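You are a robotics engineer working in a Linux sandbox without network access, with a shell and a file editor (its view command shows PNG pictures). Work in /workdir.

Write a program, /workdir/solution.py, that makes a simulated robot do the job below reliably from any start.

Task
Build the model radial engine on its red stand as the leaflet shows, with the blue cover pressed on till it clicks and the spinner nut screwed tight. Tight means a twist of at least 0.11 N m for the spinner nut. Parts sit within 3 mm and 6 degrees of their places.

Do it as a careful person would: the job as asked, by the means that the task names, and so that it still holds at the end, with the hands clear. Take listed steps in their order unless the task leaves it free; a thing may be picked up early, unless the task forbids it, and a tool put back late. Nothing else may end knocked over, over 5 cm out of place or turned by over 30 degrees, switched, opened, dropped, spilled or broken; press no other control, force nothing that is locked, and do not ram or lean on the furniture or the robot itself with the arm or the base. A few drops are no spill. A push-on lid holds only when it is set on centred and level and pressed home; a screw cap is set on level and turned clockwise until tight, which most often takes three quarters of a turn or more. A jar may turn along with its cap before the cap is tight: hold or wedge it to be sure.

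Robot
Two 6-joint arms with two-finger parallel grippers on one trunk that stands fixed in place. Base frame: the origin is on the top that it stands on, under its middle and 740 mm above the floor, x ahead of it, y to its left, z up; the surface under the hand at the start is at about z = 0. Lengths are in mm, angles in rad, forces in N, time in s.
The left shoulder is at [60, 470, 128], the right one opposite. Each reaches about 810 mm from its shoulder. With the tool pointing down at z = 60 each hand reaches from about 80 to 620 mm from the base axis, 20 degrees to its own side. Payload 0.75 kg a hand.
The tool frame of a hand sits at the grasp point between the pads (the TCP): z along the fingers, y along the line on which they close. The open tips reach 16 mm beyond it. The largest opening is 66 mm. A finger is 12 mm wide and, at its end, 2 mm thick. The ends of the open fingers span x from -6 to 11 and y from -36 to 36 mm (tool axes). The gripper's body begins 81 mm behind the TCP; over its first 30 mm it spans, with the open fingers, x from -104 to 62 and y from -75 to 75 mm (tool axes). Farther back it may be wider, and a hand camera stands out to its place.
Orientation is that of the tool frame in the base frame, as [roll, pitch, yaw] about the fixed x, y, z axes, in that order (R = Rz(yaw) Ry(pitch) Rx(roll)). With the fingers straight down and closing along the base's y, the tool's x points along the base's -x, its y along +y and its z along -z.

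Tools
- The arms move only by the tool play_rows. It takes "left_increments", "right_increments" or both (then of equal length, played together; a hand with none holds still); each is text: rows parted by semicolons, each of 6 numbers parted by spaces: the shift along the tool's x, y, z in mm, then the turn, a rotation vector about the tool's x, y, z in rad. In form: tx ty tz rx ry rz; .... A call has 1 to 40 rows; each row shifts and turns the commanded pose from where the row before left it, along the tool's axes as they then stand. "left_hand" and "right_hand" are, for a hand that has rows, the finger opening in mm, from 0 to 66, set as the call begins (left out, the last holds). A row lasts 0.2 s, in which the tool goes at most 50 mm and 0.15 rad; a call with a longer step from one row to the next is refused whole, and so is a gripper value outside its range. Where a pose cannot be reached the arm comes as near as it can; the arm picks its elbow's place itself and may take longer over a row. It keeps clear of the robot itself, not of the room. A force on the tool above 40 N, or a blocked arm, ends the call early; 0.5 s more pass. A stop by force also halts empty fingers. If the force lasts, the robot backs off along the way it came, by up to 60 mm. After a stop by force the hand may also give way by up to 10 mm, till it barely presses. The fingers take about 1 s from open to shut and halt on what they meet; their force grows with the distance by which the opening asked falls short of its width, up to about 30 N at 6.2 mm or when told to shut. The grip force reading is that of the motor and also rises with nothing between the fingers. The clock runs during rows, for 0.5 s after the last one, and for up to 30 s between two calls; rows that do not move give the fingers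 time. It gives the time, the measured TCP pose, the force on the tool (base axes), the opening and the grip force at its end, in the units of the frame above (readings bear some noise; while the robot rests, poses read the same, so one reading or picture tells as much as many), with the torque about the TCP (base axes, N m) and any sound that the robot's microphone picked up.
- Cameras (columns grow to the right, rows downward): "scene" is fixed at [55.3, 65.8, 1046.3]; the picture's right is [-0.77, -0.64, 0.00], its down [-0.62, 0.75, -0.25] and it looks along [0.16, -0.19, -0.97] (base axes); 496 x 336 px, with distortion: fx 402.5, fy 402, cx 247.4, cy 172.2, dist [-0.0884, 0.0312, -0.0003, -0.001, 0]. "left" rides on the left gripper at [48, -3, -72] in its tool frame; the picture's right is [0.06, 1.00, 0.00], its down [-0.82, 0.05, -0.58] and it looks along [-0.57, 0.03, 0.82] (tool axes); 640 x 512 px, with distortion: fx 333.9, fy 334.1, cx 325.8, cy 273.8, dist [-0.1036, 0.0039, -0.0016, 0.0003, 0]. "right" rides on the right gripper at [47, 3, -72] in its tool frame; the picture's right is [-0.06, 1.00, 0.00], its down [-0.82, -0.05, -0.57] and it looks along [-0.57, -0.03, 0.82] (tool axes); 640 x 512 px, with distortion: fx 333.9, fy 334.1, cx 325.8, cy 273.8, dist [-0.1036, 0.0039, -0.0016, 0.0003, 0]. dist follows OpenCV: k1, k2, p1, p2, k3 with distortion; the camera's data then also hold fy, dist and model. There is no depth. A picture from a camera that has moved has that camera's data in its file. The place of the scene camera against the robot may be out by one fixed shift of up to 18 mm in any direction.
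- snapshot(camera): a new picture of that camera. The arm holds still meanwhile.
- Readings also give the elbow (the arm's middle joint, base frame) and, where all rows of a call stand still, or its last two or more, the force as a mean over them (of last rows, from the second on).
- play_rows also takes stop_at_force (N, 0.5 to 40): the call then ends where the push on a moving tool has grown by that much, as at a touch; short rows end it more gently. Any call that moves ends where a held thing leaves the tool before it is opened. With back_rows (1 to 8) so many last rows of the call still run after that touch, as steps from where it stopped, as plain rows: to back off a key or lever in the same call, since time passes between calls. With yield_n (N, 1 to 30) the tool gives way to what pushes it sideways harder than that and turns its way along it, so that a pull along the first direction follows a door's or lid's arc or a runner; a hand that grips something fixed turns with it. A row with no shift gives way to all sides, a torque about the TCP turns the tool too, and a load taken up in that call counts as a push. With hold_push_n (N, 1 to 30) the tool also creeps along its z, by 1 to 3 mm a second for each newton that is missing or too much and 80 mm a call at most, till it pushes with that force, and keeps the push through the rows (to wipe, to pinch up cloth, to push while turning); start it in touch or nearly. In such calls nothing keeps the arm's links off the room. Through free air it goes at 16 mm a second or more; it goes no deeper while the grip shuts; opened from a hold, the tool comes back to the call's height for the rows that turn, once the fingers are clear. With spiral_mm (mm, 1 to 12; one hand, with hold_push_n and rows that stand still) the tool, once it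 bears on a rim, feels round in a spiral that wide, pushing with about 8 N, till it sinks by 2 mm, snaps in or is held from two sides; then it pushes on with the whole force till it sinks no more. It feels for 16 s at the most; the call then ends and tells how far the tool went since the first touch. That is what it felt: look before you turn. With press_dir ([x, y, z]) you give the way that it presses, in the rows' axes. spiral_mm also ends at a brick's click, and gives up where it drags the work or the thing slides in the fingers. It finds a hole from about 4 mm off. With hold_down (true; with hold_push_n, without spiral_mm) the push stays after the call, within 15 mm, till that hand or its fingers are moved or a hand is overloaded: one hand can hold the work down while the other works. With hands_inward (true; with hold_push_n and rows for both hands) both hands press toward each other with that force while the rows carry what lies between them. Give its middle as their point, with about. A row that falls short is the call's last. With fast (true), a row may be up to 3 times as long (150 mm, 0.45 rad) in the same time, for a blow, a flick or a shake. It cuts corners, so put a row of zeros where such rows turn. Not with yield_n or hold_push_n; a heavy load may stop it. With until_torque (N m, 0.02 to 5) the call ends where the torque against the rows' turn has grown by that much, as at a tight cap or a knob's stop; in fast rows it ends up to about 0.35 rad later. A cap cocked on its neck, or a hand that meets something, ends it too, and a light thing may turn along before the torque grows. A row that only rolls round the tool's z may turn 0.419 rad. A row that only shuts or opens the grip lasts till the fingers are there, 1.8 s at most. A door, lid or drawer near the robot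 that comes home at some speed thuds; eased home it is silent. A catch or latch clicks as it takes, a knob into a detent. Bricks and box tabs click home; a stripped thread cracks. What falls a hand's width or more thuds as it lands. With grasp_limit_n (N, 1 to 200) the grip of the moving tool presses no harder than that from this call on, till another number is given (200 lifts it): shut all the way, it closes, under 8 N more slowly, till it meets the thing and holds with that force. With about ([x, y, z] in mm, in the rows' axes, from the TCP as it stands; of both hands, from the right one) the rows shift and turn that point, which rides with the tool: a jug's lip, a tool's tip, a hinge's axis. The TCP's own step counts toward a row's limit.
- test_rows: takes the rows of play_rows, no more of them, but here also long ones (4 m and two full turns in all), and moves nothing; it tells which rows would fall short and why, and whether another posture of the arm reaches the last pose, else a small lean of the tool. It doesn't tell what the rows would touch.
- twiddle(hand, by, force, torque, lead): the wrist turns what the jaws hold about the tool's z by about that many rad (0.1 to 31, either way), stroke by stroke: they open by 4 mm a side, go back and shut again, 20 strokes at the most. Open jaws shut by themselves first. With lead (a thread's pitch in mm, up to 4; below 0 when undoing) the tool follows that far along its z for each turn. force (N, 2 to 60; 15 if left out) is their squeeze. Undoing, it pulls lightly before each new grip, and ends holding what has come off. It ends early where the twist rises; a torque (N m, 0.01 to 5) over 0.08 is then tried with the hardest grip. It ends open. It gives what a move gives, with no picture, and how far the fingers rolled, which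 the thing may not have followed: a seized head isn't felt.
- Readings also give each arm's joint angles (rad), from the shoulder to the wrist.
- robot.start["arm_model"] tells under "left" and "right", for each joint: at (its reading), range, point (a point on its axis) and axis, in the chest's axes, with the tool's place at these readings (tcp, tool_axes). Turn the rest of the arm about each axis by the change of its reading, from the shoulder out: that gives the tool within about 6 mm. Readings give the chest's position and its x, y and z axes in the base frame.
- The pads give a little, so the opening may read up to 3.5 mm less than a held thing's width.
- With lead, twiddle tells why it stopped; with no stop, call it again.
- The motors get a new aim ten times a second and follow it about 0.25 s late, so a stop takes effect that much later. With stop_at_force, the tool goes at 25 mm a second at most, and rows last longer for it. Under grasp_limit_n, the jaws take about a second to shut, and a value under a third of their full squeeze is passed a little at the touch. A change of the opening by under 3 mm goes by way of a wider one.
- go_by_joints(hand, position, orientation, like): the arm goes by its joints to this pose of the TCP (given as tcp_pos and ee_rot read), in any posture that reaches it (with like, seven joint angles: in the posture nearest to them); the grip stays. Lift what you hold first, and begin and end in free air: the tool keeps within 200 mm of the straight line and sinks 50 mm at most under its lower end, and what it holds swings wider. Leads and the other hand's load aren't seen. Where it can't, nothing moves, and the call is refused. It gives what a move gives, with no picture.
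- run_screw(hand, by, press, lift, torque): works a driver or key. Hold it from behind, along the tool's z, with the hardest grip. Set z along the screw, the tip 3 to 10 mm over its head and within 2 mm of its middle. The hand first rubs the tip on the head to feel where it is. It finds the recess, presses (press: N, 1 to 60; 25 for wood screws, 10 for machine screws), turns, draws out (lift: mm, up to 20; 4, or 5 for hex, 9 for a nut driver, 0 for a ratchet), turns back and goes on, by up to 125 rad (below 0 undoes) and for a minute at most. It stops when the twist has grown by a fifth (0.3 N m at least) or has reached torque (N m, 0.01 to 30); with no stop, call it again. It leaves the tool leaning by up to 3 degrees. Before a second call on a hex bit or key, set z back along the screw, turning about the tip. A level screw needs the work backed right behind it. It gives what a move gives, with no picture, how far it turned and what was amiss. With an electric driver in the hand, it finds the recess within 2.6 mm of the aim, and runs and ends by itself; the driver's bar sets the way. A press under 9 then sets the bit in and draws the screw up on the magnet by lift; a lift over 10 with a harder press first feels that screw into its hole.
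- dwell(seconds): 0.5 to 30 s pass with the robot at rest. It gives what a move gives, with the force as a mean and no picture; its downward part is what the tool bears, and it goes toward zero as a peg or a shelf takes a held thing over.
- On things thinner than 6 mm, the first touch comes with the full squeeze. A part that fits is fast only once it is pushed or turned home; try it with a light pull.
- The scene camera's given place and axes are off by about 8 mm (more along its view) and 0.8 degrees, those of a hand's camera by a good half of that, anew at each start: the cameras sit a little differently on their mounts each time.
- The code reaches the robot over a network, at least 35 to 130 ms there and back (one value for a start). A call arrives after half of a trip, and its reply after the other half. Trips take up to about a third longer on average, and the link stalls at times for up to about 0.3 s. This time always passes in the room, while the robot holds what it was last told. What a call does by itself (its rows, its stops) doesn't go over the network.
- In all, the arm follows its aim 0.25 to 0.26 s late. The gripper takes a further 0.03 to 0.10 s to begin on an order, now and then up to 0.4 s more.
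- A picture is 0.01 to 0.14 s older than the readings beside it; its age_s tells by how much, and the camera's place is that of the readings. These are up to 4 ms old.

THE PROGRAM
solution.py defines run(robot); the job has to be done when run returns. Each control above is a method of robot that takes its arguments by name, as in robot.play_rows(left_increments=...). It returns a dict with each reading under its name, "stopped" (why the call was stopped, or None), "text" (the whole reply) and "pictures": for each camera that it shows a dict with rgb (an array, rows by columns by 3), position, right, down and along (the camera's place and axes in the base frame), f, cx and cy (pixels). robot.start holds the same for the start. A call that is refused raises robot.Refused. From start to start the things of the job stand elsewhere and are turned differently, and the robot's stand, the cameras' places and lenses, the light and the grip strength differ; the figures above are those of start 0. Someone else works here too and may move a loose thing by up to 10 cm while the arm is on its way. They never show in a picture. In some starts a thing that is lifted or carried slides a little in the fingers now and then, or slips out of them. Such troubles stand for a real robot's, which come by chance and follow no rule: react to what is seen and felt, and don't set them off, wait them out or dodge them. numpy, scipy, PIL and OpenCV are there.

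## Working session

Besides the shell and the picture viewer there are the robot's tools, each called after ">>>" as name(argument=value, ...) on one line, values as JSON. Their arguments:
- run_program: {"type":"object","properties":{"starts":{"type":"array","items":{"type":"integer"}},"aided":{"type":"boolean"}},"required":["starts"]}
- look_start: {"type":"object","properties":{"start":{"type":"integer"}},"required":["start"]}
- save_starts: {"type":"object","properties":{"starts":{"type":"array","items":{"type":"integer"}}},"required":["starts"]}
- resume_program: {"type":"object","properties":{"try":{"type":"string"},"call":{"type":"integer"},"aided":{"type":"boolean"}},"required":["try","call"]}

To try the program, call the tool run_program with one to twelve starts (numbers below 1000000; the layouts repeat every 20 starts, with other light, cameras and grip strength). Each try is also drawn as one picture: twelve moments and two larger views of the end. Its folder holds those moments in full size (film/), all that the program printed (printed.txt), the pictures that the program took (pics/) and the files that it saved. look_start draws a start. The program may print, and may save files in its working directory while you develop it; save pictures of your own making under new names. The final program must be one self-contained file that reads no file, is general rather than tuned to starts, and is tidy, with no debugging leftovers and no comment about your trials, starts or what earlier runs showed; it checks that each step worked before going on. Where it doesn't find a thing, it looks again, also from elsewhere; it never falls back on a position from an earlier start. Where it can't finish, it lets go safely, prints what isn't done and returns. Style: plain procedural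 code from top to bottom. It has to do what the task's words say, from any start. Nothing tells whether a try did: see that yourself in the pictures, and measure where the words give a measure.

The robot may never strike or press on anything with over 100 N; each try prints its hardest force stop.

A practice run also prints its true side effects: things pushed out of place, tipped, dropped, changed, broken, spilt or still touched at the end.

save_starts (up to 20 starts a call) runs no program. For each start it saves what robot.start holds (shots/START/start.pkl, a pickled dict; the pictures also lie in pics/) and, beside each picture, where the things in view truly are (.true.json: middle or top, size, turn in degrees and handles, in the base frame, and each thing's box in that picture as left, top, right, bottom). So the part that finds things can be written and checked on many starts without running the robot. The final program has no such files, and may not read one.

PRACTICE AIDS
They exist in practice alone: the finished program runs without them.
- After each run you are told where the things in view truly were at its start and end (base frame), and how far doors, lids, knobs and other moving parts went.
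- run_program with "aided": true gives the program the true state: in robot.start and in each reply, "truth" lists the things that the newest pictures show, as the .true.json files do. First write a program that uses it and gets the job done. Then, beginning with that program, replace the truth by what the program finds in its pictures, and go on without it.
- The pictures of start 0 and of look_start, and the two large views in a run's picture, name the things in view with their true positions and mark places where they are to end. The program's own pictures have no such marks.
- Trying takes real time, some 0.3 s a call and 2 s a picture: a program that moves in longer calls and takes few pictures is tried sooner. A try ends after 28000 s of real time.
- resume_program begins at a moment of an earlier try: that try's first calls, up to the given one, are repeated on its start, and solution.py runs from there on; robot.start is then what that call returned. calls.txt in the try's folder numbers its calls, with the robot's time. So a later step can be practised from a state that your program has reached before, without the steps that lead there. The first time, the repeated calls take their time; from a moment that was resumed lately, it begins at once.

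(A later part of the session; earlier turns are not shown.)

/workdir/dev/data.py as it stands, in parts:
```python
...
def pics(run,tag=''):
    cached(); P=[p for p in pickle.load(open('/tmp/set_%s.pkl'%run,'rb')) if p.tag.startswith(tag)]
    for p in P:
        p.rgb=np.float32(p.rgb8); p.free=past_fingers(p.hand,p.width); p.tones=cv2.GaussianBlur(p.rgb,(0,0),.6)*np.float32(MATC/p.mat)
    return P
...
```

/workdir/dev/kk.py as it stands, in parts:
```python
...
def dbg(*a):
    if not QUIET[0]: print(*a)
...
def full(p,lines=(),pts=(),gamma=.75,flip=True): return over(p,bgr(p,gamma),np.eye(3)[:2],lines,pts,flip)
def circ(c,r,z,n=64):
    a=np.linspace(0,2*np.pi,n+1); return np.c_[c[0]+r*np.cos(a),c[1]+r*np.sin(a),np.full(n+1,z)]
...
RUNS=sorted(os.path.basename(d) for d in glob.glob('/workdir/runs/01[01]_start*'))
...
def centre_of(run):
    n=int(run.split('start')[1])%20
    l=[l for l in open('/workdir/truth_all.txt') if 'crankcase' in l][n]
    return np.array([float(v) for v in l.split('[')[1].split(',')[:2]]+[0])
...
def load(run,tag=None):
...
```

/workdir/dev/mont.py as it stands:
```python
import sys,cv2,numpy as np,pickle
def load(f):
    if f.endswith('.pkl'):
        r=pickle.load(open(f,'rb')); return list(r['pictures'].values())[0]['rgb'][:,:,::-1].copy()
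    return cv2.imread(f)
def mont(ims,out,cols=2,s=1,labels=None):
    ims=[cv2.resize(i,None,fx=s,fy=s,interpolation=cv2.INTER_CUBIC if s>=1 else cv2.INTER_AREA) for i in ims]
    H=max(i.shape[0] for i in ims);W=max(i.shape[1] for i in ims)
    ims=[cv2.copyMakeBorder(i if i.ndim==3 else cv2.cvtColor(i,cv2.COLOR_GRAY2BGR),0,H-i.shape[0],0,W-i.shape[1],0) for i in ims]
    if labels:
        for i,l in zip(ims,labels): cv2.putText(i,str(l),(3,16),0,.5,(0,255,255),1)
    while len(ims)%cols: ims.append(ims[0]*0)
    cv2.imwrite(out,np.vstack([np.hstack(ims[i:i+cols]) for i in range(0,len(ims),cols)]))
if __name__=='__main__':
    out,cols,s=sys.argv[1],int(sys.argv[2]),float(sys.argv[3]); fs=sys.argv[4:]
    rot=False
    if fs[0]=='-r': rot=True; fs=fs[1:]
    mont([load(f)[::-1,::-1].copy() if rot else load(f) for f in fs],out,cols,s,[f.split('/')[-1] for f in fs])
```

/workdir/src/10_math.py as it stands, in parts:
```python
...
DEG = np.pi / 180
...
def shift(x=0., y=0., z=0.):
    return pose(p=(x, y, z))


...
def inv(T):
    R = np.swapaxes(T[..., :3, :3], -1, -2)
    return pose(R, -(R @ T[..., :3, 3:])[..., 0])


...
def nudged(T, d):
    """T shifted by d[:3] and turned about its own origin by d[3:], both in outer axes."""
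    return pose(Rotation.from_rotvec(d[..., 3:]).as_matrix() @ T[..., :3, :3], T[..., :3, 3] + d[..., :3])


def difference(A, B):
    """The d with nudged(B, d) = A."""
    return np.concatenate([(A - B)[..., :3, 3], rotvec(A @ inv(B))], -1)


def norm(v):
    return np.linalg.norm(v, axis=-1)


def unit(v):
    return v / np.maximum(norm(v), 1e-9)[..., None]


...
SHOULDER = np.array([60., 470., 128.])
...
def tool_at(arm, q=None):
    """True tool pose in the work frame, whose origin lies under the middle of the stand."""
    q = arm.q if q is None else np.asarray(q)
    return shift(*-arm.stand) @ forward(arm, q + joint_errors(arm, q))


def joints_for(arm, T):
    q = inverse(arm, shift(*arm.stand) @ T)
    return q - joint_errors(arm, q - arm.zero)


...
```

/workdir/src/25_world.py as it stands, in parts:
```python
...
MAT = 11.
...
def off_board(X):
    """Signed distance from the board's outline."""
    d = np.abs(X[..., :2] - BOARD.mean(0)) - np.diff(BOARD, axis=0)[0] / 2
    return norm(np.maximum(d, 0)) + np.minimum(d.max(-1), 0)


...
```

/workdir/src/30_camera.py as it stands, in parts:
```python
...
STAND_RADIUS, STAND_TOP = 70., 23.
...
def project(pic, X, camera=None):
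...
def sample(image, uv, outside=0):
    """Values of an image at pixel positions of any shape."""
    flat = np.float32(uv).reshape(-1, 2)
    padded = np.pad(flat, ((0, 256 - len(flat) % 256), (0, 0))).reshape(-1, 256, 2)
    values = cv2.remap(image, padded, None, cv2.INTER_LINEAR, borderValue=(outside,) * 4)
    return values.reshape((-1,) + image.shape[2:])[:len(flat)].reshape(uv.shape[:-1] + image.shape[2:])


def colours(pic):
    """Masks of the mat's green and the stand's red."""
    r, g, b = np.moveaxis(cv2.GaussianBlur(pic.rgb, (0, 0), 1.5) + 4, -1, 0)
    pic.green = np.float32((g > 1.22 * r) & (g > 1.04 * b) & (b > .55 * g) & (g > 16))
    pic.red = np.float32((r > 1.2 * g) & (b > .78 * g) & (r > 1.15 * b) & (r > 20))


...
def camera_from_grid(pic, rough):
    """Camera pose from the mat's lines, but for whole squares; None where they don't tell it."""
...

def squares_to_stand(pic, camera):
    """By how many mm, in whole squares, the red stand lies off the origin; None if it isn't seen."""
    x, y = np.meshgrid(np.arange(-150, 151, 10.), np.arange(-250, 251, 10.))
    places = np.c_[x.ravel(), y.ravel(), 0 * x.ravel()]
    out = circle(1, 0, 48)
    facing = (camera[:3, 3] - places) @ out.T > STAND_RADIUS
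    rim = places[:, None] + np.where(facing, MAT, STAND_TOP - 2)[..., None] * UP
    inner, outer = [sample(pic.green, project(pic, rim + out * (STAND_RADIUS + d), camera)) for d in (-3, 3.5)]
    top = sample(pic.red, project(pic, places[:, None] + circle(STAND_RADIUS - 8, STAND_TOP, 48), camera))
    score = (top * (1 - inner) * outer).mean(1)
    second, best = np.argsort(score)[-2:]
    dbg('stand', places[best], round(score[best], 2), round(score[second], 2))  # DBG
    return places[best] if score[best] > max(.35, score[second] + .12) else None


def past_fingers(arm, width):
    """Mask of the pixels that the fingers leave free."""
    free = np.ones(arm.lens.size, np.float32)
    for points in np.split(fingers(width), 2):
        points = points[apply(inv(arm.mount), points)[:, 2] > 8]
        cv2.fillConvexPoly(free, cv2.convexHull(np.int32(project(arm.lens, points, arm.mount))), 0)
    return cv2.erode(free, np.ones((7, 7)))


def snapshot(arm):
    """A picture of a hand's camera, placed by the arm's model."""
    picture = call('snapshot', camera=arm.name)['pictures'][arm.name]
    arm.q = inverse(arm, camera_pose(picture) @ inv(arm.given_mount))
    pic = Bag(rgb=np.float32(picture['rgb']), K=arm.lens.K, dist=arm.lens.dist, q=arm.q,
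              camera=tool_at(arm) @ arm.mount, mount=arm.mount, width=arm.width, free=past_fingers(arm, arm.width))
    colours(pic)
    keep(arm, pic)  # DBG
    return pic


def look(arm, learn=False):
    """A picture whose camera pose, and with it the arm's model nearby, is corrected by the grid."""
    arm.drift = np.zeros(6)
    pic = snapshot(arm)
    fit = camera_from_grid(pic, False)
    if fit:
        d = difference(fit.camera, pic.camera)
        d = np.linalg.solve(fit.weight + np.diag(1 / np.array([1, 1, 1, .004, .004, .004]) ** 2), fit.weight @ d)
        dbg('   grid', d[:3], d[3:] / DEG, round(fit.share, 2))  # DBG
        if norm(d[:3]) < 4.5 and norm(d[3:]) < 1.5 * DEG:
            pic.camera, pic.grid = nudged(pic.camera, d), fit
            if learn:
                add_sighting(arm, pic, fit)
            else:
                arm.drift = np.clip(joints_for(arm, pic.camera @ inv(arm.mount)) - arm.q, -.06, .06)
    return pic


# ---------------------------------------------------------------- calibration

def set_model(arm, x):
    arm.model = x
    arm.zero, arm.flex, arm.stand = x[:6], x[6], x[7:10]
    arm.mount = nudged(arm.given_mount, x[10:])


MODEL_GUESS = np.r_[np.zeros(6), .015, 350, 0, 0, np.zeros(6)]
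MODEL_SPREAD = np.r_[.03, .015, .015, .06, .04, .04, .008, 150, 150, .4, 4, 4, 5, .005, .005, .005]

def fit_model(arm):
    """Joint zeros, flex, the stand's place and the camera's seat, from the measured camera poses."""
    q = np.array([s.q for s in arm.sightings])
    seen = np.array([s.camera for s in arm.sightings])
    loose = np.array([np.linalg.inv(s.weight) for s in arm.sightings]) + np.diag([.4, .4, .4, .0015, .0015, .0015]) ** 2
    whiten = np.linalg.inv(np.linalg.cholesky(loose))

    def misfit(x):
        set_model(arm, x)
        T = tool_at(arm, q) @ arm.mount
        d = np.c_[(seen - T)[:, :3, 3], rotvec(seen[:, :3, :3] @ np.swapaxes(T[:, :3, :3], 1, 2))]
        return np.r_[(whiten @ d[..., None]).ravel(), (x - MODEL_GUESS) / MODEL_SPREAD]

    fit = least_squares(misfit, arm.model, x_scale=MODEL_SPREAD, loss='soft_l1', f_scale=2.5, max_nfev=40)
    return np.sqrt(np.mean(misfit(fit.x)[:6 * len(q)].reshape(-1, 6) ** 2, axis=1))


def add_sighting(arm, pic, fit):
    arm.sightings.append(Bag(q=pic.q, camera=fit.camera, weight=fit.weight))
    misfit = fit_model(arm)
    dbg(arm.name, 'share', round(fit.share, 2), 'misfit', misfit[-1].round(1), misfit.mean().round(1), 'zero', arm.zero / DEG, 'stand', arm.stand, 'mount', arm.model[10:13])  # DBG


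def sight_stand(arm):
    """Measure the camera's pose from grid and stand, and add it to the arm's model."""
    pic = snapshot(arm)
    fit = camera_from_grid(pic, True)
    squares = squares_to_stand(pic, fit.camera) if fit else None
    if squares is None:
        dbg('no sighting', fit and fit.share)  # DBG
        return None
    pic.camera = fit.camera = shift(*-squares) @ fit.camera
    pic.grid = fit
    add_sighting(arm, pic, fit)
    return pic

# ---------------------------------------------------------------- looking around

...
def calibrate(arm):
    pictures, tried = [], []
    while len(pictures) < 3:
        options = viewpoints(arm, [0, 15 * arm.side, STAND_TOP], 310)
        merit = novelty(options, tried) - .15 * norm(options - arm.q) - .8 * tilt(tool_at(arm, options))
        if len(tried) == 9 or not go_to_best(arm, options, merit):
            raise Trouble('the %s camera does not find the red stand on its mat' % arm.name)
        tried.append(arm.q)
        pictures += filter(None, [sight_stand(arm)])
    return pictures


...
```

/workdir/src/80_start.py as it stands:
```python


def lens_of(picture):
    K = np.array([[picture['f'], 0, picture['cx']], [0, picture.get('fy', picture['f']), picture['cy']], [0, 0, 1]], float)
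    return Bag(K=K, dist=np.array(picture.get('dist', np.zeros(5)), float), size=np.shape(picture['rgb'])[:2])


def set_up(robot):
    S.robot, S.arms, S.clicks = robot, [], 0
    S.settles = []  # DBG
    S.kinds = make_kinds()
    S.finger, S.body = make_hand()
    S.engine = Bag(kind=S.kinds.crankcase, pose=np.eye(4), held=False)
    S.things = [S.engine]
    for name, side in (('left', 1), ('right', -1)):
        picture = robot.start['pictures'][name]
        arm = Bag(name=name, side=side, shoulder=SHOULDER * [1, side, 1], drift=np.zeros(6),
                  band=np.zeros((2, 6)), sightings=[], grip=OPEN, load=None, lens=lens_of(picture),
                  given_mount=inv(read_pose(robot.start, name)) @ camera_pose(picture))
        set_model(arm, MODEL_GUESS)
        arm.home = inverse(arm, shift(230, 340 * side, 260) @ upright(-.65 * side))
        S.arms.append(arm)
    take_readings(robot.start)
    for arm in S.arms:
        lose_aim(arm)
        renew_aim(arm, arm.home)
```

View /workdir/v/a.png

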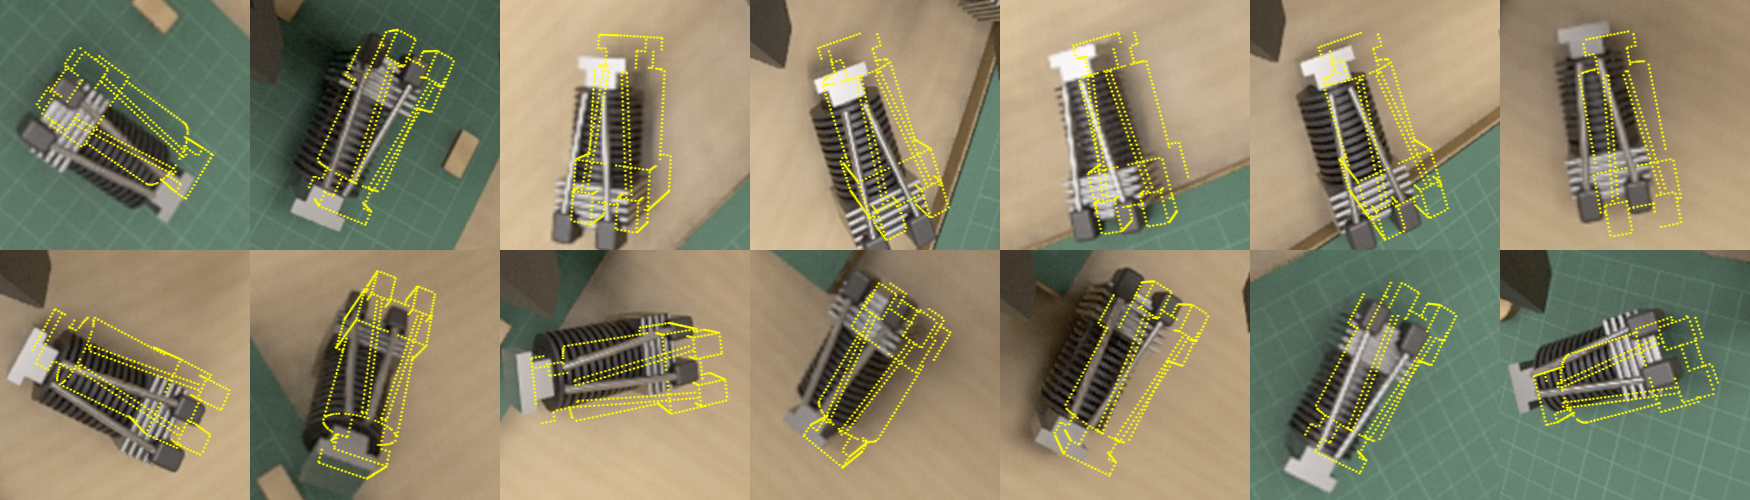

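```bash
cd /workdir; python3 - <<'E'
s=open('src/30_camera.py').read()
a=s.index('def squares_to_stand'); b=s.index('def past_fingers')
s=s[:a]+'''def squares_off(pic, camera, reach):
    """By how many mm, in whole squares, the mat lies off along x and y, and whether the picture tells each."""
    x, y = np.mgrid[-211.25 - reach:140 + reach:2.5, -311.25 - reach:312 + reach:2.5]
    X = np.stack([x, y, np.full(x.shape, MAT)], -1)
    to, uv = camera[:3, 3] - X, project(pic, X, camera)
    votes = (sample(pic.green, uv) - .5) * (sample(pic.free, uv) > .9) * (unit(to)[..., 2] > .5)
    behind_stand = np.minimum(norm(X[..., :2]), norm((X + to * (STAND_TOP - MAT - 2) / to[..., 2:])[..., :2])) < STAND_RADIUS
    cut = slice(int(reach / 2.5), -int(reach / 2.5))
    mat = ((off_board(X) < 0) & ~behind_stand)[cut, cut]
    score = cv2.matchTemplate(np.float32(votes), np.float32(mat), cv2.TM_CCORR)[::4, ::4]
    best = np.array(np.unravel_index(score.argmax(), score.shape))
    leads = np.array([np.diff(np.sort(score.max(axis))[-2:])[0] for axis in (1, 0)])
    dbg('squares', best * 10 - reach, leads.round())  # DBG
    return (best * 10. - reach) * (leads > 45), leads > 45


'''+s[b:]
a=s.index('def look(arm'); b=s.index('# ---------------------------------------------------------------- calibration')
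s=s[:a]+'''def look(arm):
    """A picture whose camera pose, and with it the arm's model nearby, is corrected by the grid."""
    arm.drift = np.zeros(6)
    pic = snapshot(arm)
    fit = camera_from_grid(pic, False)
    if fit:
        d = difference(fit.camera, pic.camera)
        d = np.linalg.solve(fit.weight + np.diag(1 / np.array([1, 1, 1, .004, .004, .004]) ** 2), fit.weight @ d)
        dbg('   grid', d[:3], d[3:] / DEG, round(fit.share, 2))  # DBG
        if norm(d[:3]) < 4.5 and norm(d[3:]) < 1.5 * DEG:
            pic.camera, pic.on_grid = nudged(pic.camera, d), True
            arm.drift = np.clip(joints_for(arm, pic.camera @ inv(arm.mount)) - arm.q, -.06, .06)
    return pic


'''+s[b:]
s=s.replace("mount=arm.mount, width=arm.width, free","mount=arm.mount, on_grid=False, width=arm.width, free")
a=s.index('def fit_model'); b=s.index('# ---------------------------------------------------------------- looking around')
s=s[:a]+'''def fit_model(arm):
    """Joint zeros, flex, the stand's place and the camera's seat, from the measured camera poses."""
    q = np.array([s.q for s in arm.sightings])
    seen = np.array([s.camera for s in arm.sightings])
    loose = [np.linalg.inv(s.weight) + np.diag(np.r_[np.where(s.sure, .4, 30), .4, .0015, .0015, .0015] ** 2) for s in arm.sightings]
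    whiten = np.linalg.inv(np.linalg.cholesky(np.array(loose)))

    def misfit(x):
        set_model(arm, x)
        return np.r_[(whiten @ difference(seen, tool_at(arm, q) @ arm.mount)[..., None]).ravel(), (x - arm.guess) / arm.doubt]

    fit = least_squares(misfit, arm.model, x_scale=MODEL_SPREAD, loss='soft_l1', f_scale=2.5, max_nfev=40)
    misfit(fit.x)
    dbg(arm.name, 'misfit', np.sqrt(np.mean(fit.fun[:6 * len(q)].reshape(-1, 6) ** 2, axis=1)).round(1), 'zero', arm.zero / DEG, 'stand', arm.stand, 'mount', arm.model[10:13])  # DBG


def learn_from(arm, pic):
    """Measure a picture's camera pose from the mat, and fit the arm's model to it. False if the mat doesn't tell it."""
    first = len(arm.sightings) < 3
    fit = camera_from_grid(pic, first)
    if fit is None:
        return False
    sure = np.zeros(2, bool)
    for reach in (200, 20) if first else (20,):
        squares, sure = squares_off(pic, fit.camera, reach)
        fit.camera = shift(*-squares) @ fit.camera
    if first and not sure.all():
        return False
    arm.sightings.append(Bag(q=pic.q, camera=fit.camera, weight=fit.weight, sure=sure, picture=pic))
    fit_model(arm)
    return True


'''+s[b:]
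s=s.replace("""        pictures += filter(None, [sight_stand(arm)])""","""        pic = snapshot(arm)
        if learn_from(arm, pic):
            pictures.append(pic)""")
open('src/30_camera.py','w').write(s)
s=open('src/80_start.py').read()
s=s.replace("sightings=[], grip","sightings=[], guess=MODEL_GUESS, doubt=MODEL_SPREAD, grip")
open('src/80_start.py','w').write(s)
E
cat > /tmp/g.py <<'E'
from data import *
import kk
def mkarm(p):
    side=1 if p.arm=='left' else -1
    arm=Bag(name=p.arm,side=side,shoulder=SHOULDER*[1,side,1],drift=np.zeros(6),sightings=[],guess=MODEL_GUESS,doubt=MODEL_SPREAD,given_mount=p.given,lens=p.hand.lens)
    set_model(arm,MODEL_GUESS); return arm
out={}
for run in RUNS:
    P=pics(run,'survey'); C=centre_of(run)
    for name in ('left','right'):
        ps=[p for p in P if p.arm==name]
        if not ps: continue
        arm=mkarm(ps[0]); log=[]
        kk.dbg=lambda *a: log.append(a)
        for p in ps:
            colours(p); p.camera=tool_at(arm,p.q)@arm.mount; p.free=past_fingers(arm,p.width); learn_from(arm,p)
        print(run[4:],name,' '.join('%s%s'%(a[1].tolist() if a[1].any() else '',a[2].astype(int)) for a in log if a[0]=='squares').replace('  ',' '))
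        a=[a for a in log if a[0]==name][-1]; print('      ',a[2],(arm.stand-C).round(1),arm.model[10:13].round(1))
E
./py /tmp/g.py
```

```text
start20 left [30, -50][437 109] [435 117] [312 107] [312 107] [431 166] [431 166] [ 42 176] [345 129] [ 25 209] [ 91 145]
       [0.8 1.3 1.5 0.6 1.3 1.4 0.7] [ 2.1 -1.6 -0.2] [ 4.2 -1.5 -0.4]
start20 right [20, -50][440 99] [414 61] [494 185] [494 185] [525 156] [525 156] [239 159] [256 156] [252 109]
       [0.4 0.5 0.6 0.5 0.9 0.4] [-4.7  2.8  0.1] [-1.7 -0.9  2.6]
start23 left [20, 0][494 41] [488 36] [30, 10][574 229] [563 236] [521 40] [521 40] [-10, -10][217 218] [217 218] [-20, -20][194 69] [198 69] [10, 0][154 217] [255 210]
       [ 1.5  0.7 10.5  0.6  2.3] [ 1.7 -1.4 -0. ] [-5.1  2.7 -0.9]
start23 right [30, 0][430 48] [416 35] [30, -10][502 203] [487 217] [-10, 0][445 15] [451 12] [-10, 0][236 189] [236 189] [288 206] [288 206] [346 123] [ 40 160] [160 37]
       [0.9 0.5 1.2 1.9 0.9 0.5] [ 8.7 -2.5  0. ] [ 2.5 -2.4 -4.2]
start21 left [20, 50][449 106] [421 64] [10, 0][602 248] [601 250] [639 193] [639 193] [177 245] [165 220] [192 104]
       [0.3 0.7 0.6 1.  1.6 0.6] [-3.9 -3.2 -0. ] [-6.6  2.8  3.8]
start21 right [20, 40][414 85] [412 91] [-10, 0][348 213] [353 213] [221 147] [221 147] [277 130] [260 212] [136 166] [154 107]
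       [0.7 0.5 0.6 1.  0.5 0.8 0.8] [ 1.9 -0.1  0. ] [-4.5  5.7 -3.8]
start22 left [20, 50][500 112] [473 72] [606 250] [606 250] [464 67] [464 67] [333 179] [260 10] [283 170] [547 184]
       [1.2 1.1 1.  0.6 0.5 1.1 0.3] [-0.6 -3.2 -0.3] [ 0.4 -0.8 -2.2]
start22 right [30, 50][428 109] [426 113] [0, -10][493 185] [491 186] [292 176] [292 176] [331 152] [320 265] [155 53] [350 142]
       [0.6 0.8 1.1 1.7 0.8 2.4 0.9] [ 1.  -3.3 -0. ] [ 1.9 -0.8 -7.2]
start24 left [-30, -60][342 74] [362 87] [319 103] [319 103] [378 172] [378 172] [143 136] [346 201] [223 252] [344 152]
       [0.7 1.2 1.1 1.  0.8 1.6 1.7] [-8.7 -2.1 -0.7] [ 4.2  3.2 -8.4]
start24 right [-20, -40][435 95] [430 69] [0, -10][524 193] [521 197] [540 281] [540 281] [ 19 139] [208 115] [257 88] [411 53]
       [1.  0.5 0.8 0.5 0.7 0.9 0.9] [ 4.4 -0.5  0.1] [ 3.9 -2.5 -9.5]
start25 left [-30, 0][406 14] [417 20] [-30, 0][502 208] [507 202] [0, -10][328 54] [331 58] [245 126] [245 126] [159 117] [179 74] [ 76 113]
       [0.7 1.6 1.1 0.6 0.8 0.9] [ 0.9 -2.  -0.2] [1.9 0.3 0.9]
start29 left [30, 50][449 114] [417 71] [522 216] [522 216] [372 62] [372 62] [234 197] [366 156] [226 143] [368 157]
       [0.7 1.4 1.2 1.6 0.8 1.3 0.6] [ 0.7 -2.6 -0.2] [ 2.4 -3.3 -6.4]
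start29 right [30, 50][435 103] [434 111] [333 107] [333 107] [496 226] [496 226] [ 63 213] [10, 0][295 139] [ 56 100] [428 109]
       [0.7 2.7 1.1 2.4 2.8 1.2 4.3] [ 1.3  0.3 -0.3] [ 4.   1.3 -4.2]
start32 left [30, 0][375 45] [396 32] [20, -10][557 234] [562 238] [10, 0][483 27] [477 29] [10, 0][174 139] [174 139] [ 69 176] [ 69 176] [203 50] [125 61]
       [1.  0.6 0.9 2.  1. ] [ 0.3 -4.2 -0.4] [ 6.  -0.4  1.5]
start32 right [20, -10][394 39] [0, -10][411 33] [30, -10][486 188] [507 190] [-10, -10][473 17] [0, -10][481 13] [-10, 10][229 93] [229 92] [0, 60][147 25] [0, -20][147  0]
       [0.1 0.1] [-3.  -4.2  0. ] [-6.4 -1.3  2.1]
start33 left [20, -40][423 110] [429 121] [408 109] [408 109] [0, -10][447 173] [448 172] [0, -10][ 36 153] [439 162] [49 59] [321 182]
       [0.4 0.5 0.5 1.  0.9 0.8 0.3] [ 0.6 -0.6 -0.1] [-6.2  6.7  7.4]
start33 right [30, -50][488 117] [456 72] [512 216] [512 216] [469 18] [469 18] [287 185] [287 185] [373 132] [109 112] [116 26]
       [1.1 0.7 0.4 0.6 0.9 0.6] [ 4.  -3.1  0.2] [-0.7  0.5  0.3]
start35 left [20, 50][448 112] [437 70] [565 236] [565 236] [635 214] [635 214] [242 194] [ 93 119] [101 213] [435 110]
       [0.8 0.9 0.7 0.5 0.6 1.1 0.9] [ 2.4 -2.4 -0.3] [-1.5  1.7  5. ]
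start35 right [20, 60][435 80] [441 92] [452 107] [452 107] [0, -10][546 279] [547 281] [200 195] [264 191] [330 94] [259 141]
       [0.9 1.  0.5 0.9 1.2 0.6 0.7] [-2.6  0.1 -0.1] [ 7.  -3.7 -0.5]
start36 left [20, -50][470 107] [485 118] [481 170] [481 170] [354 184] [354 184] [ 48 217] [353 137] [261 205] [292 250]
       [0.4 0.7 0.3 0.6 0.8 0.4 0.9] [-8.6  0.8 -0.3] [-0.3  0.2  3.7]
start36 right [20, -50][496 109] [468 69] [473 140] [473 140] [270 209] [270 209] [217 111] [260 180] [ 38 127] [0, -20][149  0] [-20, 0][ 0 59]
       [1.  1.6 0.7 0.6 1.8 1.  1.2 0.6] [ 1.9 -3.8  0.2] [-2.1  1.9 -2.3]
start38 left [-40, 0][410 13] [433 19] [-30, -10][234 157] [253 160] [-10, 10][403 109] [402 106] [177 199] [177 199] [272 122] [94 41]
       [1.1 1.3 0.7 1.3 1. ] [-1.3 -1.  -0.2] [-3.5  5.5  2.8]
start38 right [-30, 0][363 14] [378 20] [-30, 10][286 263] [302 267] [-10, 0][323 109] [326 110] [132 106] [132 106] [80 92] [337 86] [235 106]
       [0.6 0.4 0.4 0.4 1.  0.7] [-2.7  2.   0. ] [-0.2 -2.1  4.2]
```

```bash
cd /workdir; cat > /tmp/h.py <<'E'
from data import *
import kk
def mkarm(p):
    side=1 if p.arm=='left' else -1
    arm=Bag(name=p.arm,side=side,shoulder=SHOULDER*[1,side,1],drift=np.zeros(6),sightings=[],guess=MODEL_GUESS,doubt=MODEL_SPREAD,given_mount=p.given,lens=p.hand.lens)
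    set_model(arm,MODEL_GUESS); return arm
E
cat > /tmp/g.py <<'E'
exec(open('/tmp/h.py').read())
ims=[]
for run,name in (('010_start23','left'),('011_start29','right')):
        ps=[p for p in pics(run,'survey') if p.arm==name]
        arm=mkarm(ps[0]); log=[]
        kk.dbg=lambda *a: log.append(a)
        for p in ps:
            old=p.camera
            colours(p); p.camera=tool_at(arm,p.q)@arm.mount; p.free=past_fingers(arm,p.width)
            if learn_from(arm,p):
                s=arm.sightings[-1]; p.camera=s.camera; print(p.call,difference(s.camera,old)*[1,1,1,57,57,57],s.sure,np.sqrt(np.diag(np.linalg.inv(s.weight)))*[1,1,1,57,57,57])
            R=[[-178,-280,11],[102,-280,11],[102,280,11],[-178,280,11],[-178,-280,11]]
            ims.append(full(p,[np.vstack([np.linspace(a,b,50) for a,b in zip(R,R[1:])]),circ((0,0),70,20)]))
mont(ims,'/workdir/v/a.png',5,.6)
E
./py /tmp/g.py
```

```text
6 [ 0. -0.  0.  0.  0.  0.] [ True  True] [0.43 0.33 0.14 0.06 0.08 0.02]
10 [ 0.37 -0.36  0.3   0.08  0.06 -0.01] [ True  True] [0.59 0.63 0.4  0.12 0.09 0.04]
12 [19.56 21.71  1.25 -3.83  3.6  -1.18] [ True  True] [1.   0.96 1.24 0.2  0.2  0.07]
14 [ 1.19 -0.68 -0.77  0.08  0.22 -0.05] [ True  True] [0.74 0.62 0.71 0.09 0.15 0.05]
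16 [-0.68 -0.33 -0.57  0.04 -0.15  0.02] [ True  True] [0.48 0.55 0.41 0.07 0.1  0.05]
66 [0. 0. 0. 0. 0. 0.] [ True  True] [0.28 0.28 0.22 0.06 0.06 0.02]
68 [0. 0. 0. 0. 0. 0.] [ True  True] [0.3  0.27 0.23 0.06 0.07 0.02]
70 [0. 0. 0. 0. 0. 0.] [ True  True] [0.59 0.36 0.23 0.06 0.1  0.02]
72 [ 0.21 -2.66 -1.56  0.51  0.02  0.03] [ True  True] [1.88 2.36 1.39 0.45 0.28 0.14]
74 [-5.19 -3.32 -3.5  -0.21 -0.47 -0.17] [ True  True] [0.41 0.59 0.29 0.11 0.07 0.03]
76 [-1.01 -0.85  0.67  0.17 -0.23 -0.03] [ True  True] [0.59 1.1  0.35 0.22 0.13 0.04]
78 [-2.1  -4.94 -7.66 -0.39 -1.09  0.01] [ True  True] [0.77 0.71 0.71 0.07 0.13 0.08]
```

View /workdir/v/a.png

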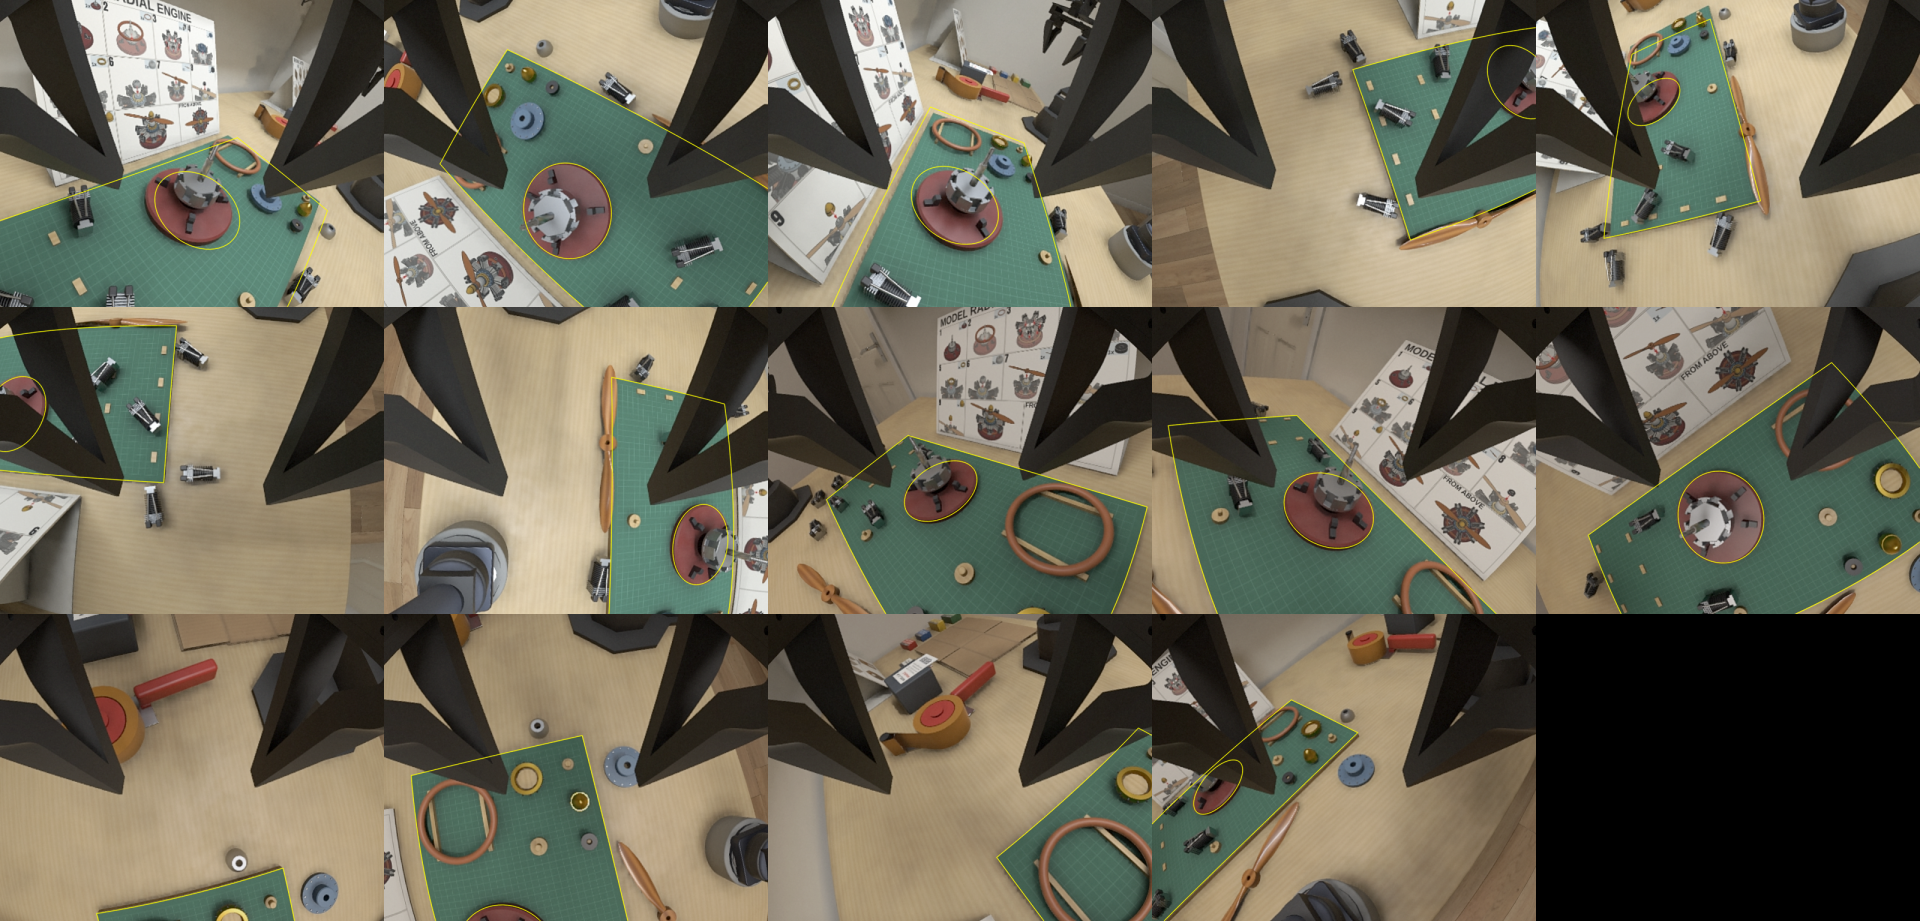

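```bash
cd /workdir; cat > /tmp/g.py <<'E'
exec(open('/tmp/h.py').read())
for run,name in (('011_start29','right'),):
        ps=[p for p in pics(run) if p.arm==name and p.tag!='jitter']
        arm=mkarm(ps[0]); log=[]
        kk.dbg=lambda *a: log.append(a)
        for p in ps[:7]:
            colours(p); p.camera=tool_at(arm,p.q)@arm.mount; p.free=past_fingers(arm,p.width)
            learn_from(arm,p)
        A=arm.sightings
        for i in range(len(A)):
            arm.sightings=A[:i]+A[i+1:]; fit_model(arm); s=A[i]
            print(i,s.q,difference(s.camera,tool_at(arm,s.q)@arm.mount)*[1,1,1,57,57,57],log[-1][2],arm.zero/DEG,round(s.picture.grid.share,2))
E
./py /tmp/g.py; grep -v grid runs/011_start29/dbg.txt | grep right | tail -n 25 | cut -c1-150 | head -12;  grep -n 'reply\|CUT' runs/011_start29/dbg.txt
```

```text
0 [ 0.74 -0.06  1.8   0.38  1.08 -0.15] [ 0.02  0.91  0.48 -0.04 -0.31 -0.09] [2.9 1.2 2.2 2.7 1.4 4.1] [-0.53  0.48  0.21  1.45  0.05 -1.47] 0.98
1 [ 1.33  0.27  1.35 -0.46  1.3   0.44] [ 0.07  1.21 -2.17 -0.67 -0.36 -0.18] [1.1 0.5 2.6 2.5 0.9 4.2] [-0.36  0.35  0.2   1.44 -0.03 -1.31] 0.97
2 [0.72 0.54 0.84 0.51 1.61 1.22] [-1.67  0.07  2.71  0.29 -0.31 -0.13] [0.8 1.9 2.6 2.9 2.  4. ] [-0.43  0.65  0.06  1.36  0.03 -1.36] 0.99
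3 [ 0.02 -0.41  2.06  0.4   1.42  1.73] [ 1.57 -1.47  2.62  0.6  -0.19 -0.06] [0.8 2.9 1.  2.1 1.3 4.1] [-0.5   0.24  0.37  1.31 -0.04 -1.43] 0.99
[66  117] right share 0.98 misfit 0.0 0.0 zero [ 0.3   0.03  0.03  0.88  0.28 -0.32] stand [373.41  55.43   0.  ] mount [ 0.07 -0.05  0.11]
[68  120] right share 0.97 misfit 0.4 0.3 zero [-0.68  0.64  0.08  1.49  0.41 -1.68] stand [376.74  53.83  -0.02] mount [-0.6   3.11 -2.57]
[70  124] right share 0.99 misfit 1.0 1.1 zero [-1.07  0.73 -0.14  1.51  0.14 -2.02] stand [376.87  46.94  -0.15] mount [ 6.43  1.08 -5.06]
[72  128] right share 0.99 misfit 0.6 1.0 zero [-0.98  0.86 -0.33  1.48  0.13 -1.88] stand [376.52  48.69  -0.29] mount [ 6.23  1.73 -4.66]
[76  134] right share 0.99 misfit 1.4 1.2 zero [-0.94  0.63 -0.13  1.46  0.03 -1.82] stand [376.7   49.23  -0.36] mount [ 4.92  1.97 -3.96]
[78  138] right pictures 7
[80  142] right share 0.89 misfit 2.3 1.5 zero [-0.9   0.49  0.08  1.4  -0.   -1.75] stand [376.57  48.88  -0.2 ] mount [ 4.21  1.64 -4.33]
[82  146] right share 0.9 misfit 1.8 1.6 zero [-0.89  0.46  0.16  1.46 -0.04 -1.74] stand [375.9   48.75  -0.06] mount [ 4.12  1.8  -4.92]
[84  150] right share 0.99 misfit 1.0 1.6 zero [-0.88  0.38  0.25  1.39 -0.03 -1.71] stand [375.85  48.15  -0.09] mount [ 3.92  1.42 -4.98]
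[86  152] right share 0.84 misfit 0.7 1.5 zero [-0.88  0.37  0.31  1.39 -0.06 -1.7 ] stand [375.81  48.    -0.15] mount [ 3.91  1.37 -5.09]
[88  156] right share 0.85 misfit 2.9 1.7 zero [-0.66  0.31  0.23  1.37 -0.05 -1.44] stand [375.1   49.81  -0.58] mount [ 3.72  1.06 -3.54]
[90  160] right share 0.77 misfit 2.1 1.8 zero [-0.56  0.31  0.19  1.33 -0.03 -1.31] stand [374.6   50.4   -0.59] mount [ 3.51  0.79 -3.22]Traceback (most recent call last):
  File "/tmp/g.py", line 12, in <module>
    print(i,s.q,difference(s.camera,tool_at(arm,s.q)@arm.mount)*[1,1,1,57,57,57],log[-1][2],arm.zero/DEG,round(s.picture.grid.share,2))
                                                                                                               ^^^^^^^^^^^^^^
AttributeError: 'types.SimpleNamespace' object has no attribute 'grid'
```

```bash
cd /workdir; sed -i 's/,round(s.picture.grid.share,2))/)/' /tmp/g.py; ./py /tmp/g.py | tail -3; grep -v grid runs/011_start29/dbg.txt | grep right | tail -n 8 | cut -c1-150;  grep  grid runs/011_start29/dbg.txt | tail -32 | cut -c1-90
```

```text
4 [ 0.97 -0.27  1.94  0.18  1.08  2.67] [-4.34  0.69 -1.67 -0.28 -0.65 -0.24] [0.4 2.4 1.5 1.8 1.4 4.3] [-0.52  0.47  0.1   1.51  0.02 -1.47]
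5 [ 0.72  0.33  1.22 -0.38  1.53  2.82] [-1.12 -1.19  2.1   0.28 -0.52 -0.04] [1.  2.3 1.6 2.2 2.9 4.1] [-0.64  0.55  0.17  1.52  0.03 -1.59]
6 [ 1.91 -0.06  1.73 -0.37  1.36  2.67] [-2.75 -3.03 -7.25 -0.42 -0.93 -0.01] [0.6 2.3 1.  2.  3.2 1. ] [-0.75  0.45  0.12  1.39  0.   -1.64]
[94  165] right share 0.83 misfit 0.7 1.7 zero [-0.51  0.37  0.15  1.28 -0.05 -1.23] stand [374.61  50.73  -0.66] mount [ 3.45  0.81 -3.15]
[96  167] right share 0.87 misfit 1.2 1.7 zero [-0.48  0.38  0.15  1.27 -0.06 -1.2 ] stand [374.59  50.88  -0.7 ] mount [ 3.43  0.8  -3.07]
[98  169] right share 0.67 misfit 1.6 1.7 zero [-0.46  0.37  0.18  1.27 -0.1  -1.17] stand [374.47  50.96  -0.73] mount [ 3.4   0.82 -3.11]
[100  172] right share 0.93 misfit 1.5 1.7 zero [-0.47  0.36  0.19  1.25 -0.09 -1.17] stand [374.57  50.77  -0.74] mount [ 3.36  0.76 -3.08]
[102  174] right share 0.9 misfit 2.7 1.8 zero [-0.51  0.32  0.27  1.27 -0.14 -1.22] stand [374.51  50.52  -0.76] mount [ 3.41  0.73 -3.09]
[104  178] right share 0.97 misfit 0.8 1.7 zero [-0.5   0.33  0.27  1.27 -0.14 -1.22] stand [374.43  50.48  -0.78] mount [ 3.44  0.69 -3.11]
[106  179] right share 0.96 misfit 1.3 1.7 zero [-0.49  0.31  0.26  1.27 -0.13 -1.22] stand [374.4   50.51  -0.78] mount [ 3.43  0.64 -3.04]
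[108  182] right share 0.98 misfit 0.7 1.7 zero [-0.5   0.29  0.29  1.26 -0.14 -1.23] stand [374.36  50.37  -0.81] mount [ 3.41  0.68 -3.02]
[46   78]    grid [-0.7  -0.26  0.6 ] [-0.26 -0.1  -0.15] 0.91
[48   79]    grid [-0.18 -0.35 -0.17] [-0.11 -0.03 -0.11] 0.7
[51   89]    grid [ 1.08  0.54 -0.21] [-0.01  0.23  0.01] 0.97
[53   97]    grid [ 0.95  0.59 -0.53] [-0.12  0.4   0.07] 0.96
[55  106]    grid [ 1.44 -0.48  1.71] [-0.06  0.03  0.04] 0.98
[57  107]    grid [ 1.16 -0.39  1.37] [-0.07  0.05  0.03] 0.98
[59  108]    grid [ 1.5  -0.41  1.25] [-0.06  0.09  0.06] 0.97
[61  109]    grid [ 1.43 -0.35  1.26] [-0.08  0.09  0.05] 0.97
[63  111]    grid [ 1.37 -0.44  1.45] [-0.08  0.07  0.03] 0.98
[72  128]    grid [ 1.09 -1.27  0.58] [-0.05 -0.08 -0.17] 0.99
[74  131]    grid [ 4.59 -2.55 -3.29] [-0.35 -0.5  -0.2 ] 0.99
[76  134]    grid [-2.32 -1.6   1.13] [ 0.   -0.31  0.07] 0.99
[78  138]    grid [-0.94 -4.69 -4.64] [-0.44 -0.66 -0.02] 0.85
[80  142]    grid [-2.2  -1.57 -1.02] [-0.27 -0.43 -0.21] 0.89
[82  146]    grid [1.36 0.03 1.7 ] [ 0.01 -0.12 -0.23] 0.9
[84  150]    grid [-1.28  1.03 -0.49] [-0.22 -0.04 -0.1 ] 0.99
[86  152]    grid [-0.3  -0.03 -0.06] [-0.13 -0.02 -0.14] 0.84
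[88  156]    grid [-1.   -3.36 -1.42] [-0.28 -0.6  -0.09] 0.85
[90  160]    grid [ 1.12 -0.86 -0.57] [-0.48 -0.17 -0.14] 0.77
[92  162]    grid [-0.4   0.3  -1.04] [-0.29 -0.12  0.02] 0.96
[94  165]    grid [ 0.01 -0.3  -0.53] [-0.08 -0.08 -0.08] 0.83
[96  167]    grid [-0.61 -0.1  -0.9 ] [-0.2  -0.11 -0.07] 0.87
[98  169]    grid [ 0.11 -0.22 -0.97] [-0.33  0.02 -0.2 ] 0.67
[100  172]    grid [-1.03  0.77 -0.89] [-0.15 -0.18 -0.07] 0.93
[102  174]    grid [ 0.19 -0.26 -2.16] [-0.38 -0.25 -0.22] 0.9
[104  178]    grid [-0.13  0.65 -0.11] [-0.09 -0.1   0.07] 0.97
[106  179]    grid [-0.46  0.37  1.34] [ 0.09 -0.16  0.09] 0.96
[108  182]    grid [0.6  0.1  0.31] [-0.09 -0.    0.07] 0.98
[110  183]    grid [ 0.54 -0.07  0.17] [-0.06  0.01  0.07] 0.98
[112  185]    grid [ 0.59 -0.06  0.18] [-0.07  0.01  0.07] 0.98
[114  186]    grid [0.43 0.05 0.26] [-0.07  0.02  0.06] 0.98
[116  187]    grid [0.4  0.1  0.37] [-0.08 -0.    0.06] 0.97
```

```bash
cd /workdir; cat > /tmp/g.py <<'E'
exec(open('/tmp/h.py').read())
kk.dbg=lambda *a: None
out={}
for run in RUNS:
    P=pics(run); log,aims=pickle.load(open('/workdir/runs/%s/log.pkl'%run,'rb'))
    for name in ('left','right'):
        ps=[p for p in P if p.arm==name and p.tag!='jitter']
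        if len(ps)<8: continue
        arm=mkarm(ps[0]); set_model(arm,ps[-1].model); 
        if run=='011_start33' and name=='left': set_model(arm,MODEL_GUESS)
        else: arm.sightings=[]
        rows=[]
        for n,p in enumerate(ps):
            colours(p); p.camera=tool_at(arm,p.q)@arm.mount
            fit=camera_from_grid(p,n<3)
            if fit is None or fit.share<.78: continue
            sq,sure=squares_off(p,fit.camera,200 if n<3 else 20); fit.camera=shift(*-sq)@fit.camera
            qs=[l[5] for l in log if l[2]==name and l[0]<p.call]
            aim=aims[p.call-1][name=='right']
            arm.sightings.append(Bag(q=p.q,camera=fit.camera,weight=fit.weight,sure=sure|(n>6),prev=qs[-2],aim=aim,call=p.call,tag=p.tag))
            if run=='011_start33' and name=='left' and n<9: fit_model(arm)
        fit_model(arm)
        out[run,name]=Bag(s=arm.sightings,given=arm.given_mount,model=arm.model,name=name)
pickle.dump(out,open('/workdir/dev/sight.pkl','wb'))
E
time ./py /tmp/g.py
cat > /tmp/g.py <<'E'
exec(open('/tmp/h.py').read())
kk.dbg=lambda *a: None
D=pickle.load(open('/workdir/dev/sight.pkl','rb'))
def fitx(d,extra,nx,sx):
    side=1 if d.name=='left' else -1
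    arm=Bag(shoulder=SHOULDER*[1,side,1],drift=np.zeros(6),given_mount=d.given)
    q=np.array([s.q for s in d.s]); seen=np.array([s.camera for s in d.s]); prev=np.array([s.prev for s in d.s]); aim=np.array([s.aim for s in d.s])
    loose=[np.linalg.inv(s.weight)+np.diag(np.r_[np.where(s.sure,.3,30),.3,.001,.001,.001]**2) for s in d.s]
    W=np.linalg.inv(np.linalg.cholesky(np.array(loose)))
    def mis(x):
        set_model(arm,x[:16]); T=tool_at(arm,q+extra(x[16:],q,prev,aim))@arm.mount
        return np.r_[(W@difference(seen,T)[...,None]).ravel(),(x[:16]-MODEL_GUESS)/MODEL_SPREAD,x[16:]/sx]
    f=least_squares(mis,np.r_[d.model,np.zeros(nx)],x_scale=np.r_[MODEL_SPREAD,np.full(nx,sx)],loss='soft_l1',f_scale=2.5)
    return np.sqrt(np.mean(f.fun[:6*len(q)]**2)),f.x[16:]
if __name__=='__main__':
  for k,d in D.items():
    a=fitx(d,lambda x,q,p,a:0,0,1)
    b=fitx(d,lambda x,q,p,a:x*(q-q.mean(0)),6,.02)
    c=fitx(d,lambda x,q,p,a:x*np.sign(q-p),6,.005)
    e=fitx(d,lambda x,q,p,a:x*(q-a),6,1)
    print(k[0][9:],k[1][0],len(d.s),'%.2f | scale %.2f'%(a[0],b[0]),(b[1]*1e3).round().astype(int),'| dir %.2f'%c[0],(c[1]*1e3).round(1),'| lag %.2f'%e[0],e[1].round(1))
E
./py /tmp/g.py; cp /tmp/g.py dev/resid.py; cp /tmp/h.py dev/h.py
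```

```text
20 l 24 3.05 | scale 3.00 [ 1  2  4 -1 -1  0] | dir 3.02 [ 0.   0.   0.3 -0.6  0.1  0.4] | lag 3.03 [-0.   0.  -0.   0.  -0.  -0.1]
20 r 22 0.93 | scale 0.82 [ 0 -1  4  1  2  0] | dir 0.92 [ 0.2  0.1  0.1  0.2  0.  -0.2] | lag 0.91 [ 0.   0.   0.  -0.  -0.1  0. ]
23 l 23 1.24 | scale 1.15 [ 2 -1  2  2  2  0] | dir 1.22 [ 0.4  0.2 -0.   0.4 -0.1  0.1] | lag 1.23 [-0.  -0.  -0.  -0.1 -0.  -0.1]
23 r 25 1.73 | scale 1.65 [1 1 3 0 1 1] | dir 1.68 [ 0.  -0.4 -1.1  0.4 -0.7  0.4] | lag 1.58 [-0.   0.   0.1 -0.   0.  -0. ]
21 l 23 1.48 | scale 1.35 [ 0 -1  4  2  1  0] | dir 1.45 [ 0.1 -0.6 -0.1 -0.4  0.2  0.3] | lag 1.38 [ 0.   0.  -0.1 -0.1 -0.  -0. ]
21 r 22 0.92 | scale 0.80 [2 1 3 0 2 1] | dir 0.92 [-0.   0.   0.1  0.1 -0.  -0.1] | lag 0.90 [ 0.1 -0.  -0.   0.  -0.  -0. ]
22 l 25 0.99 | scale 0.85 [1 0 3 3 2 0] | dir 0.93 [0.3 0.3 0.6 0.6 0.  0.2] | lag 0.89 [-0.1  0.  -0.1 -0.2 -0.1 -0.1]
22 r 22 1.59 | scale 1.48 [ 1 -1  3  3  3  0] | dir 1.51 [ 0.1 -0.   1.   0.1  0.7 -0.3] | lag 1.56 [ 0.1  0.   0.  -0.1  0.   0. ]
24 l 24 1.27 | scale 1.07 [3 3 4 2 4 0] | dir 1.24 [ 0.3  0.3  0.9 -0.1  0.6  0.1] | lag 1.18 [-0.1 -0.  -0.1 -0.1 -0.1 -0.1]
24 r 23 1.10 | scale 0.94 [0 2 5 0 1 0] | dir 1.06 [ 0.1  0.1  0.6  0.1 -0.1 -0.2] | lag 1.02 [ 0.   0.  -0.  -0.  -0.  -0.1]
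25 l 14 1.22 | scale 1.00 [ 2  2  5  4  2 -1] | dir 1.15 [ 0.3  0.   0.9  0.6  0.7 -0.4] | lag 1.14 [-0.2  0.  -0.1 -0.2 -0.2 -0.1]
29 l 24 1.56 | scale 1.51 [1 0 3 2 2 0] | dir 1.52 [ 0.3 -0.1  0.3  0.6  0.1 -0.6] | lag 1.54 [ 0.  -0.  -0.  -0.1 -0.1 -0.1]
29 r 20 2.71 | scale 2.66 [ 2 -4  2  2  5  0] | dir 2.68 [ 0.2 -0.7  0.3  0.6 -0.  -0.1] | lag 2.70 [ 0.   0.   0.  -0.   0.1  0. ]
32 l 26 1.25 | scale 1.04 [1 2 3 4 2 0] | dir 1.22 [0.3 0.2 0.4 0.6 0.1 0.2] | lag 1.17 [-0.  -0.  -0.1 -0.2 -0.  -0.1]
32 r 21 1.30 | scale 1.22 [ 0 -2  3  1  0  0] | dir 1.28 [ 0.2 -0.5 -0.3 -0.1 -0.3  0.2] | lag 1.29 [-0.1  0.   0.   0.  -0.1 -0. ]
33 l 25 0.79 | scale 0.68 [2 0 3 0 2 0] | dir 0.78 [ 0.1  0.1  0.1  0.  -0.1  0.1] | lag 0.79 [-0. -0. -0. -0. -0. -0.]
33 r 22 0.98 | scale 0.84 [2 1 3 0 2 0] | dir 0.96 [0.2 0.3 0.  0.3 0.2 0. ] | lag 0.91 [-0.  -0.1 -0.  -0.  -0.  -0. ]
35 l 26 1.00 | scale 0.81 [1 1 3 3 3 0] | dir 0.93 [ 0.1 -0.1  0.5  0.9  0.1  0.1] | lag 0.93 [-0.  -0.  -0.1 -0.2 -0.1 -0.1]
35 r 22 1.07 | scale 0.98 [1 0 3 0 0 0] | dir 1.04 [ 0.  -0.2  0.2 -0.  -0.4  0.1] | lag 0.93 [ 0.1  0.  -0.1  0.   0.  -0. ]
36 l 22 0.94 | scale 0.81 [ 2  2  3 -1  2  0] | dir 0.91 [ 0.1 -0.3  0.1 -0.4  0.1  0.1] | lag 0.91 [-0.   0.  -0.  -0.  -0.1 -0. ]
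36 r 24 1.61 | scale 1.52 [ 0 -3  2 -3  2  0] | dir 1.56 [-0.2  0.1  0.7 -1.  -0.2  0. ] | lag 1.54 [ 0.  -0.  -0.1  0.2 -0.1  0.1]
38 l 18 1.02 | scale 0.79 [3 1 3 3 2 0] | dir 0.94 [ 0.3 -0.1  0.5  0.8  0.2 -0.2] | lag 0.89 [-0.1  0.  -0.1 -0.2 -0.1 -0. ]
38 r 24 0.94 | scale 0.76 [2 2 3 1 2 0] | dir 0.89 [ 0.3 -0.1  0.5  0.3  0.1 -0.1] | lag 0.87 [-0.1  0.  -0.1 -0.1 -0.  -0.1]
real	0m27.475s
user	0m25.655s
sys	0m1.548s
```

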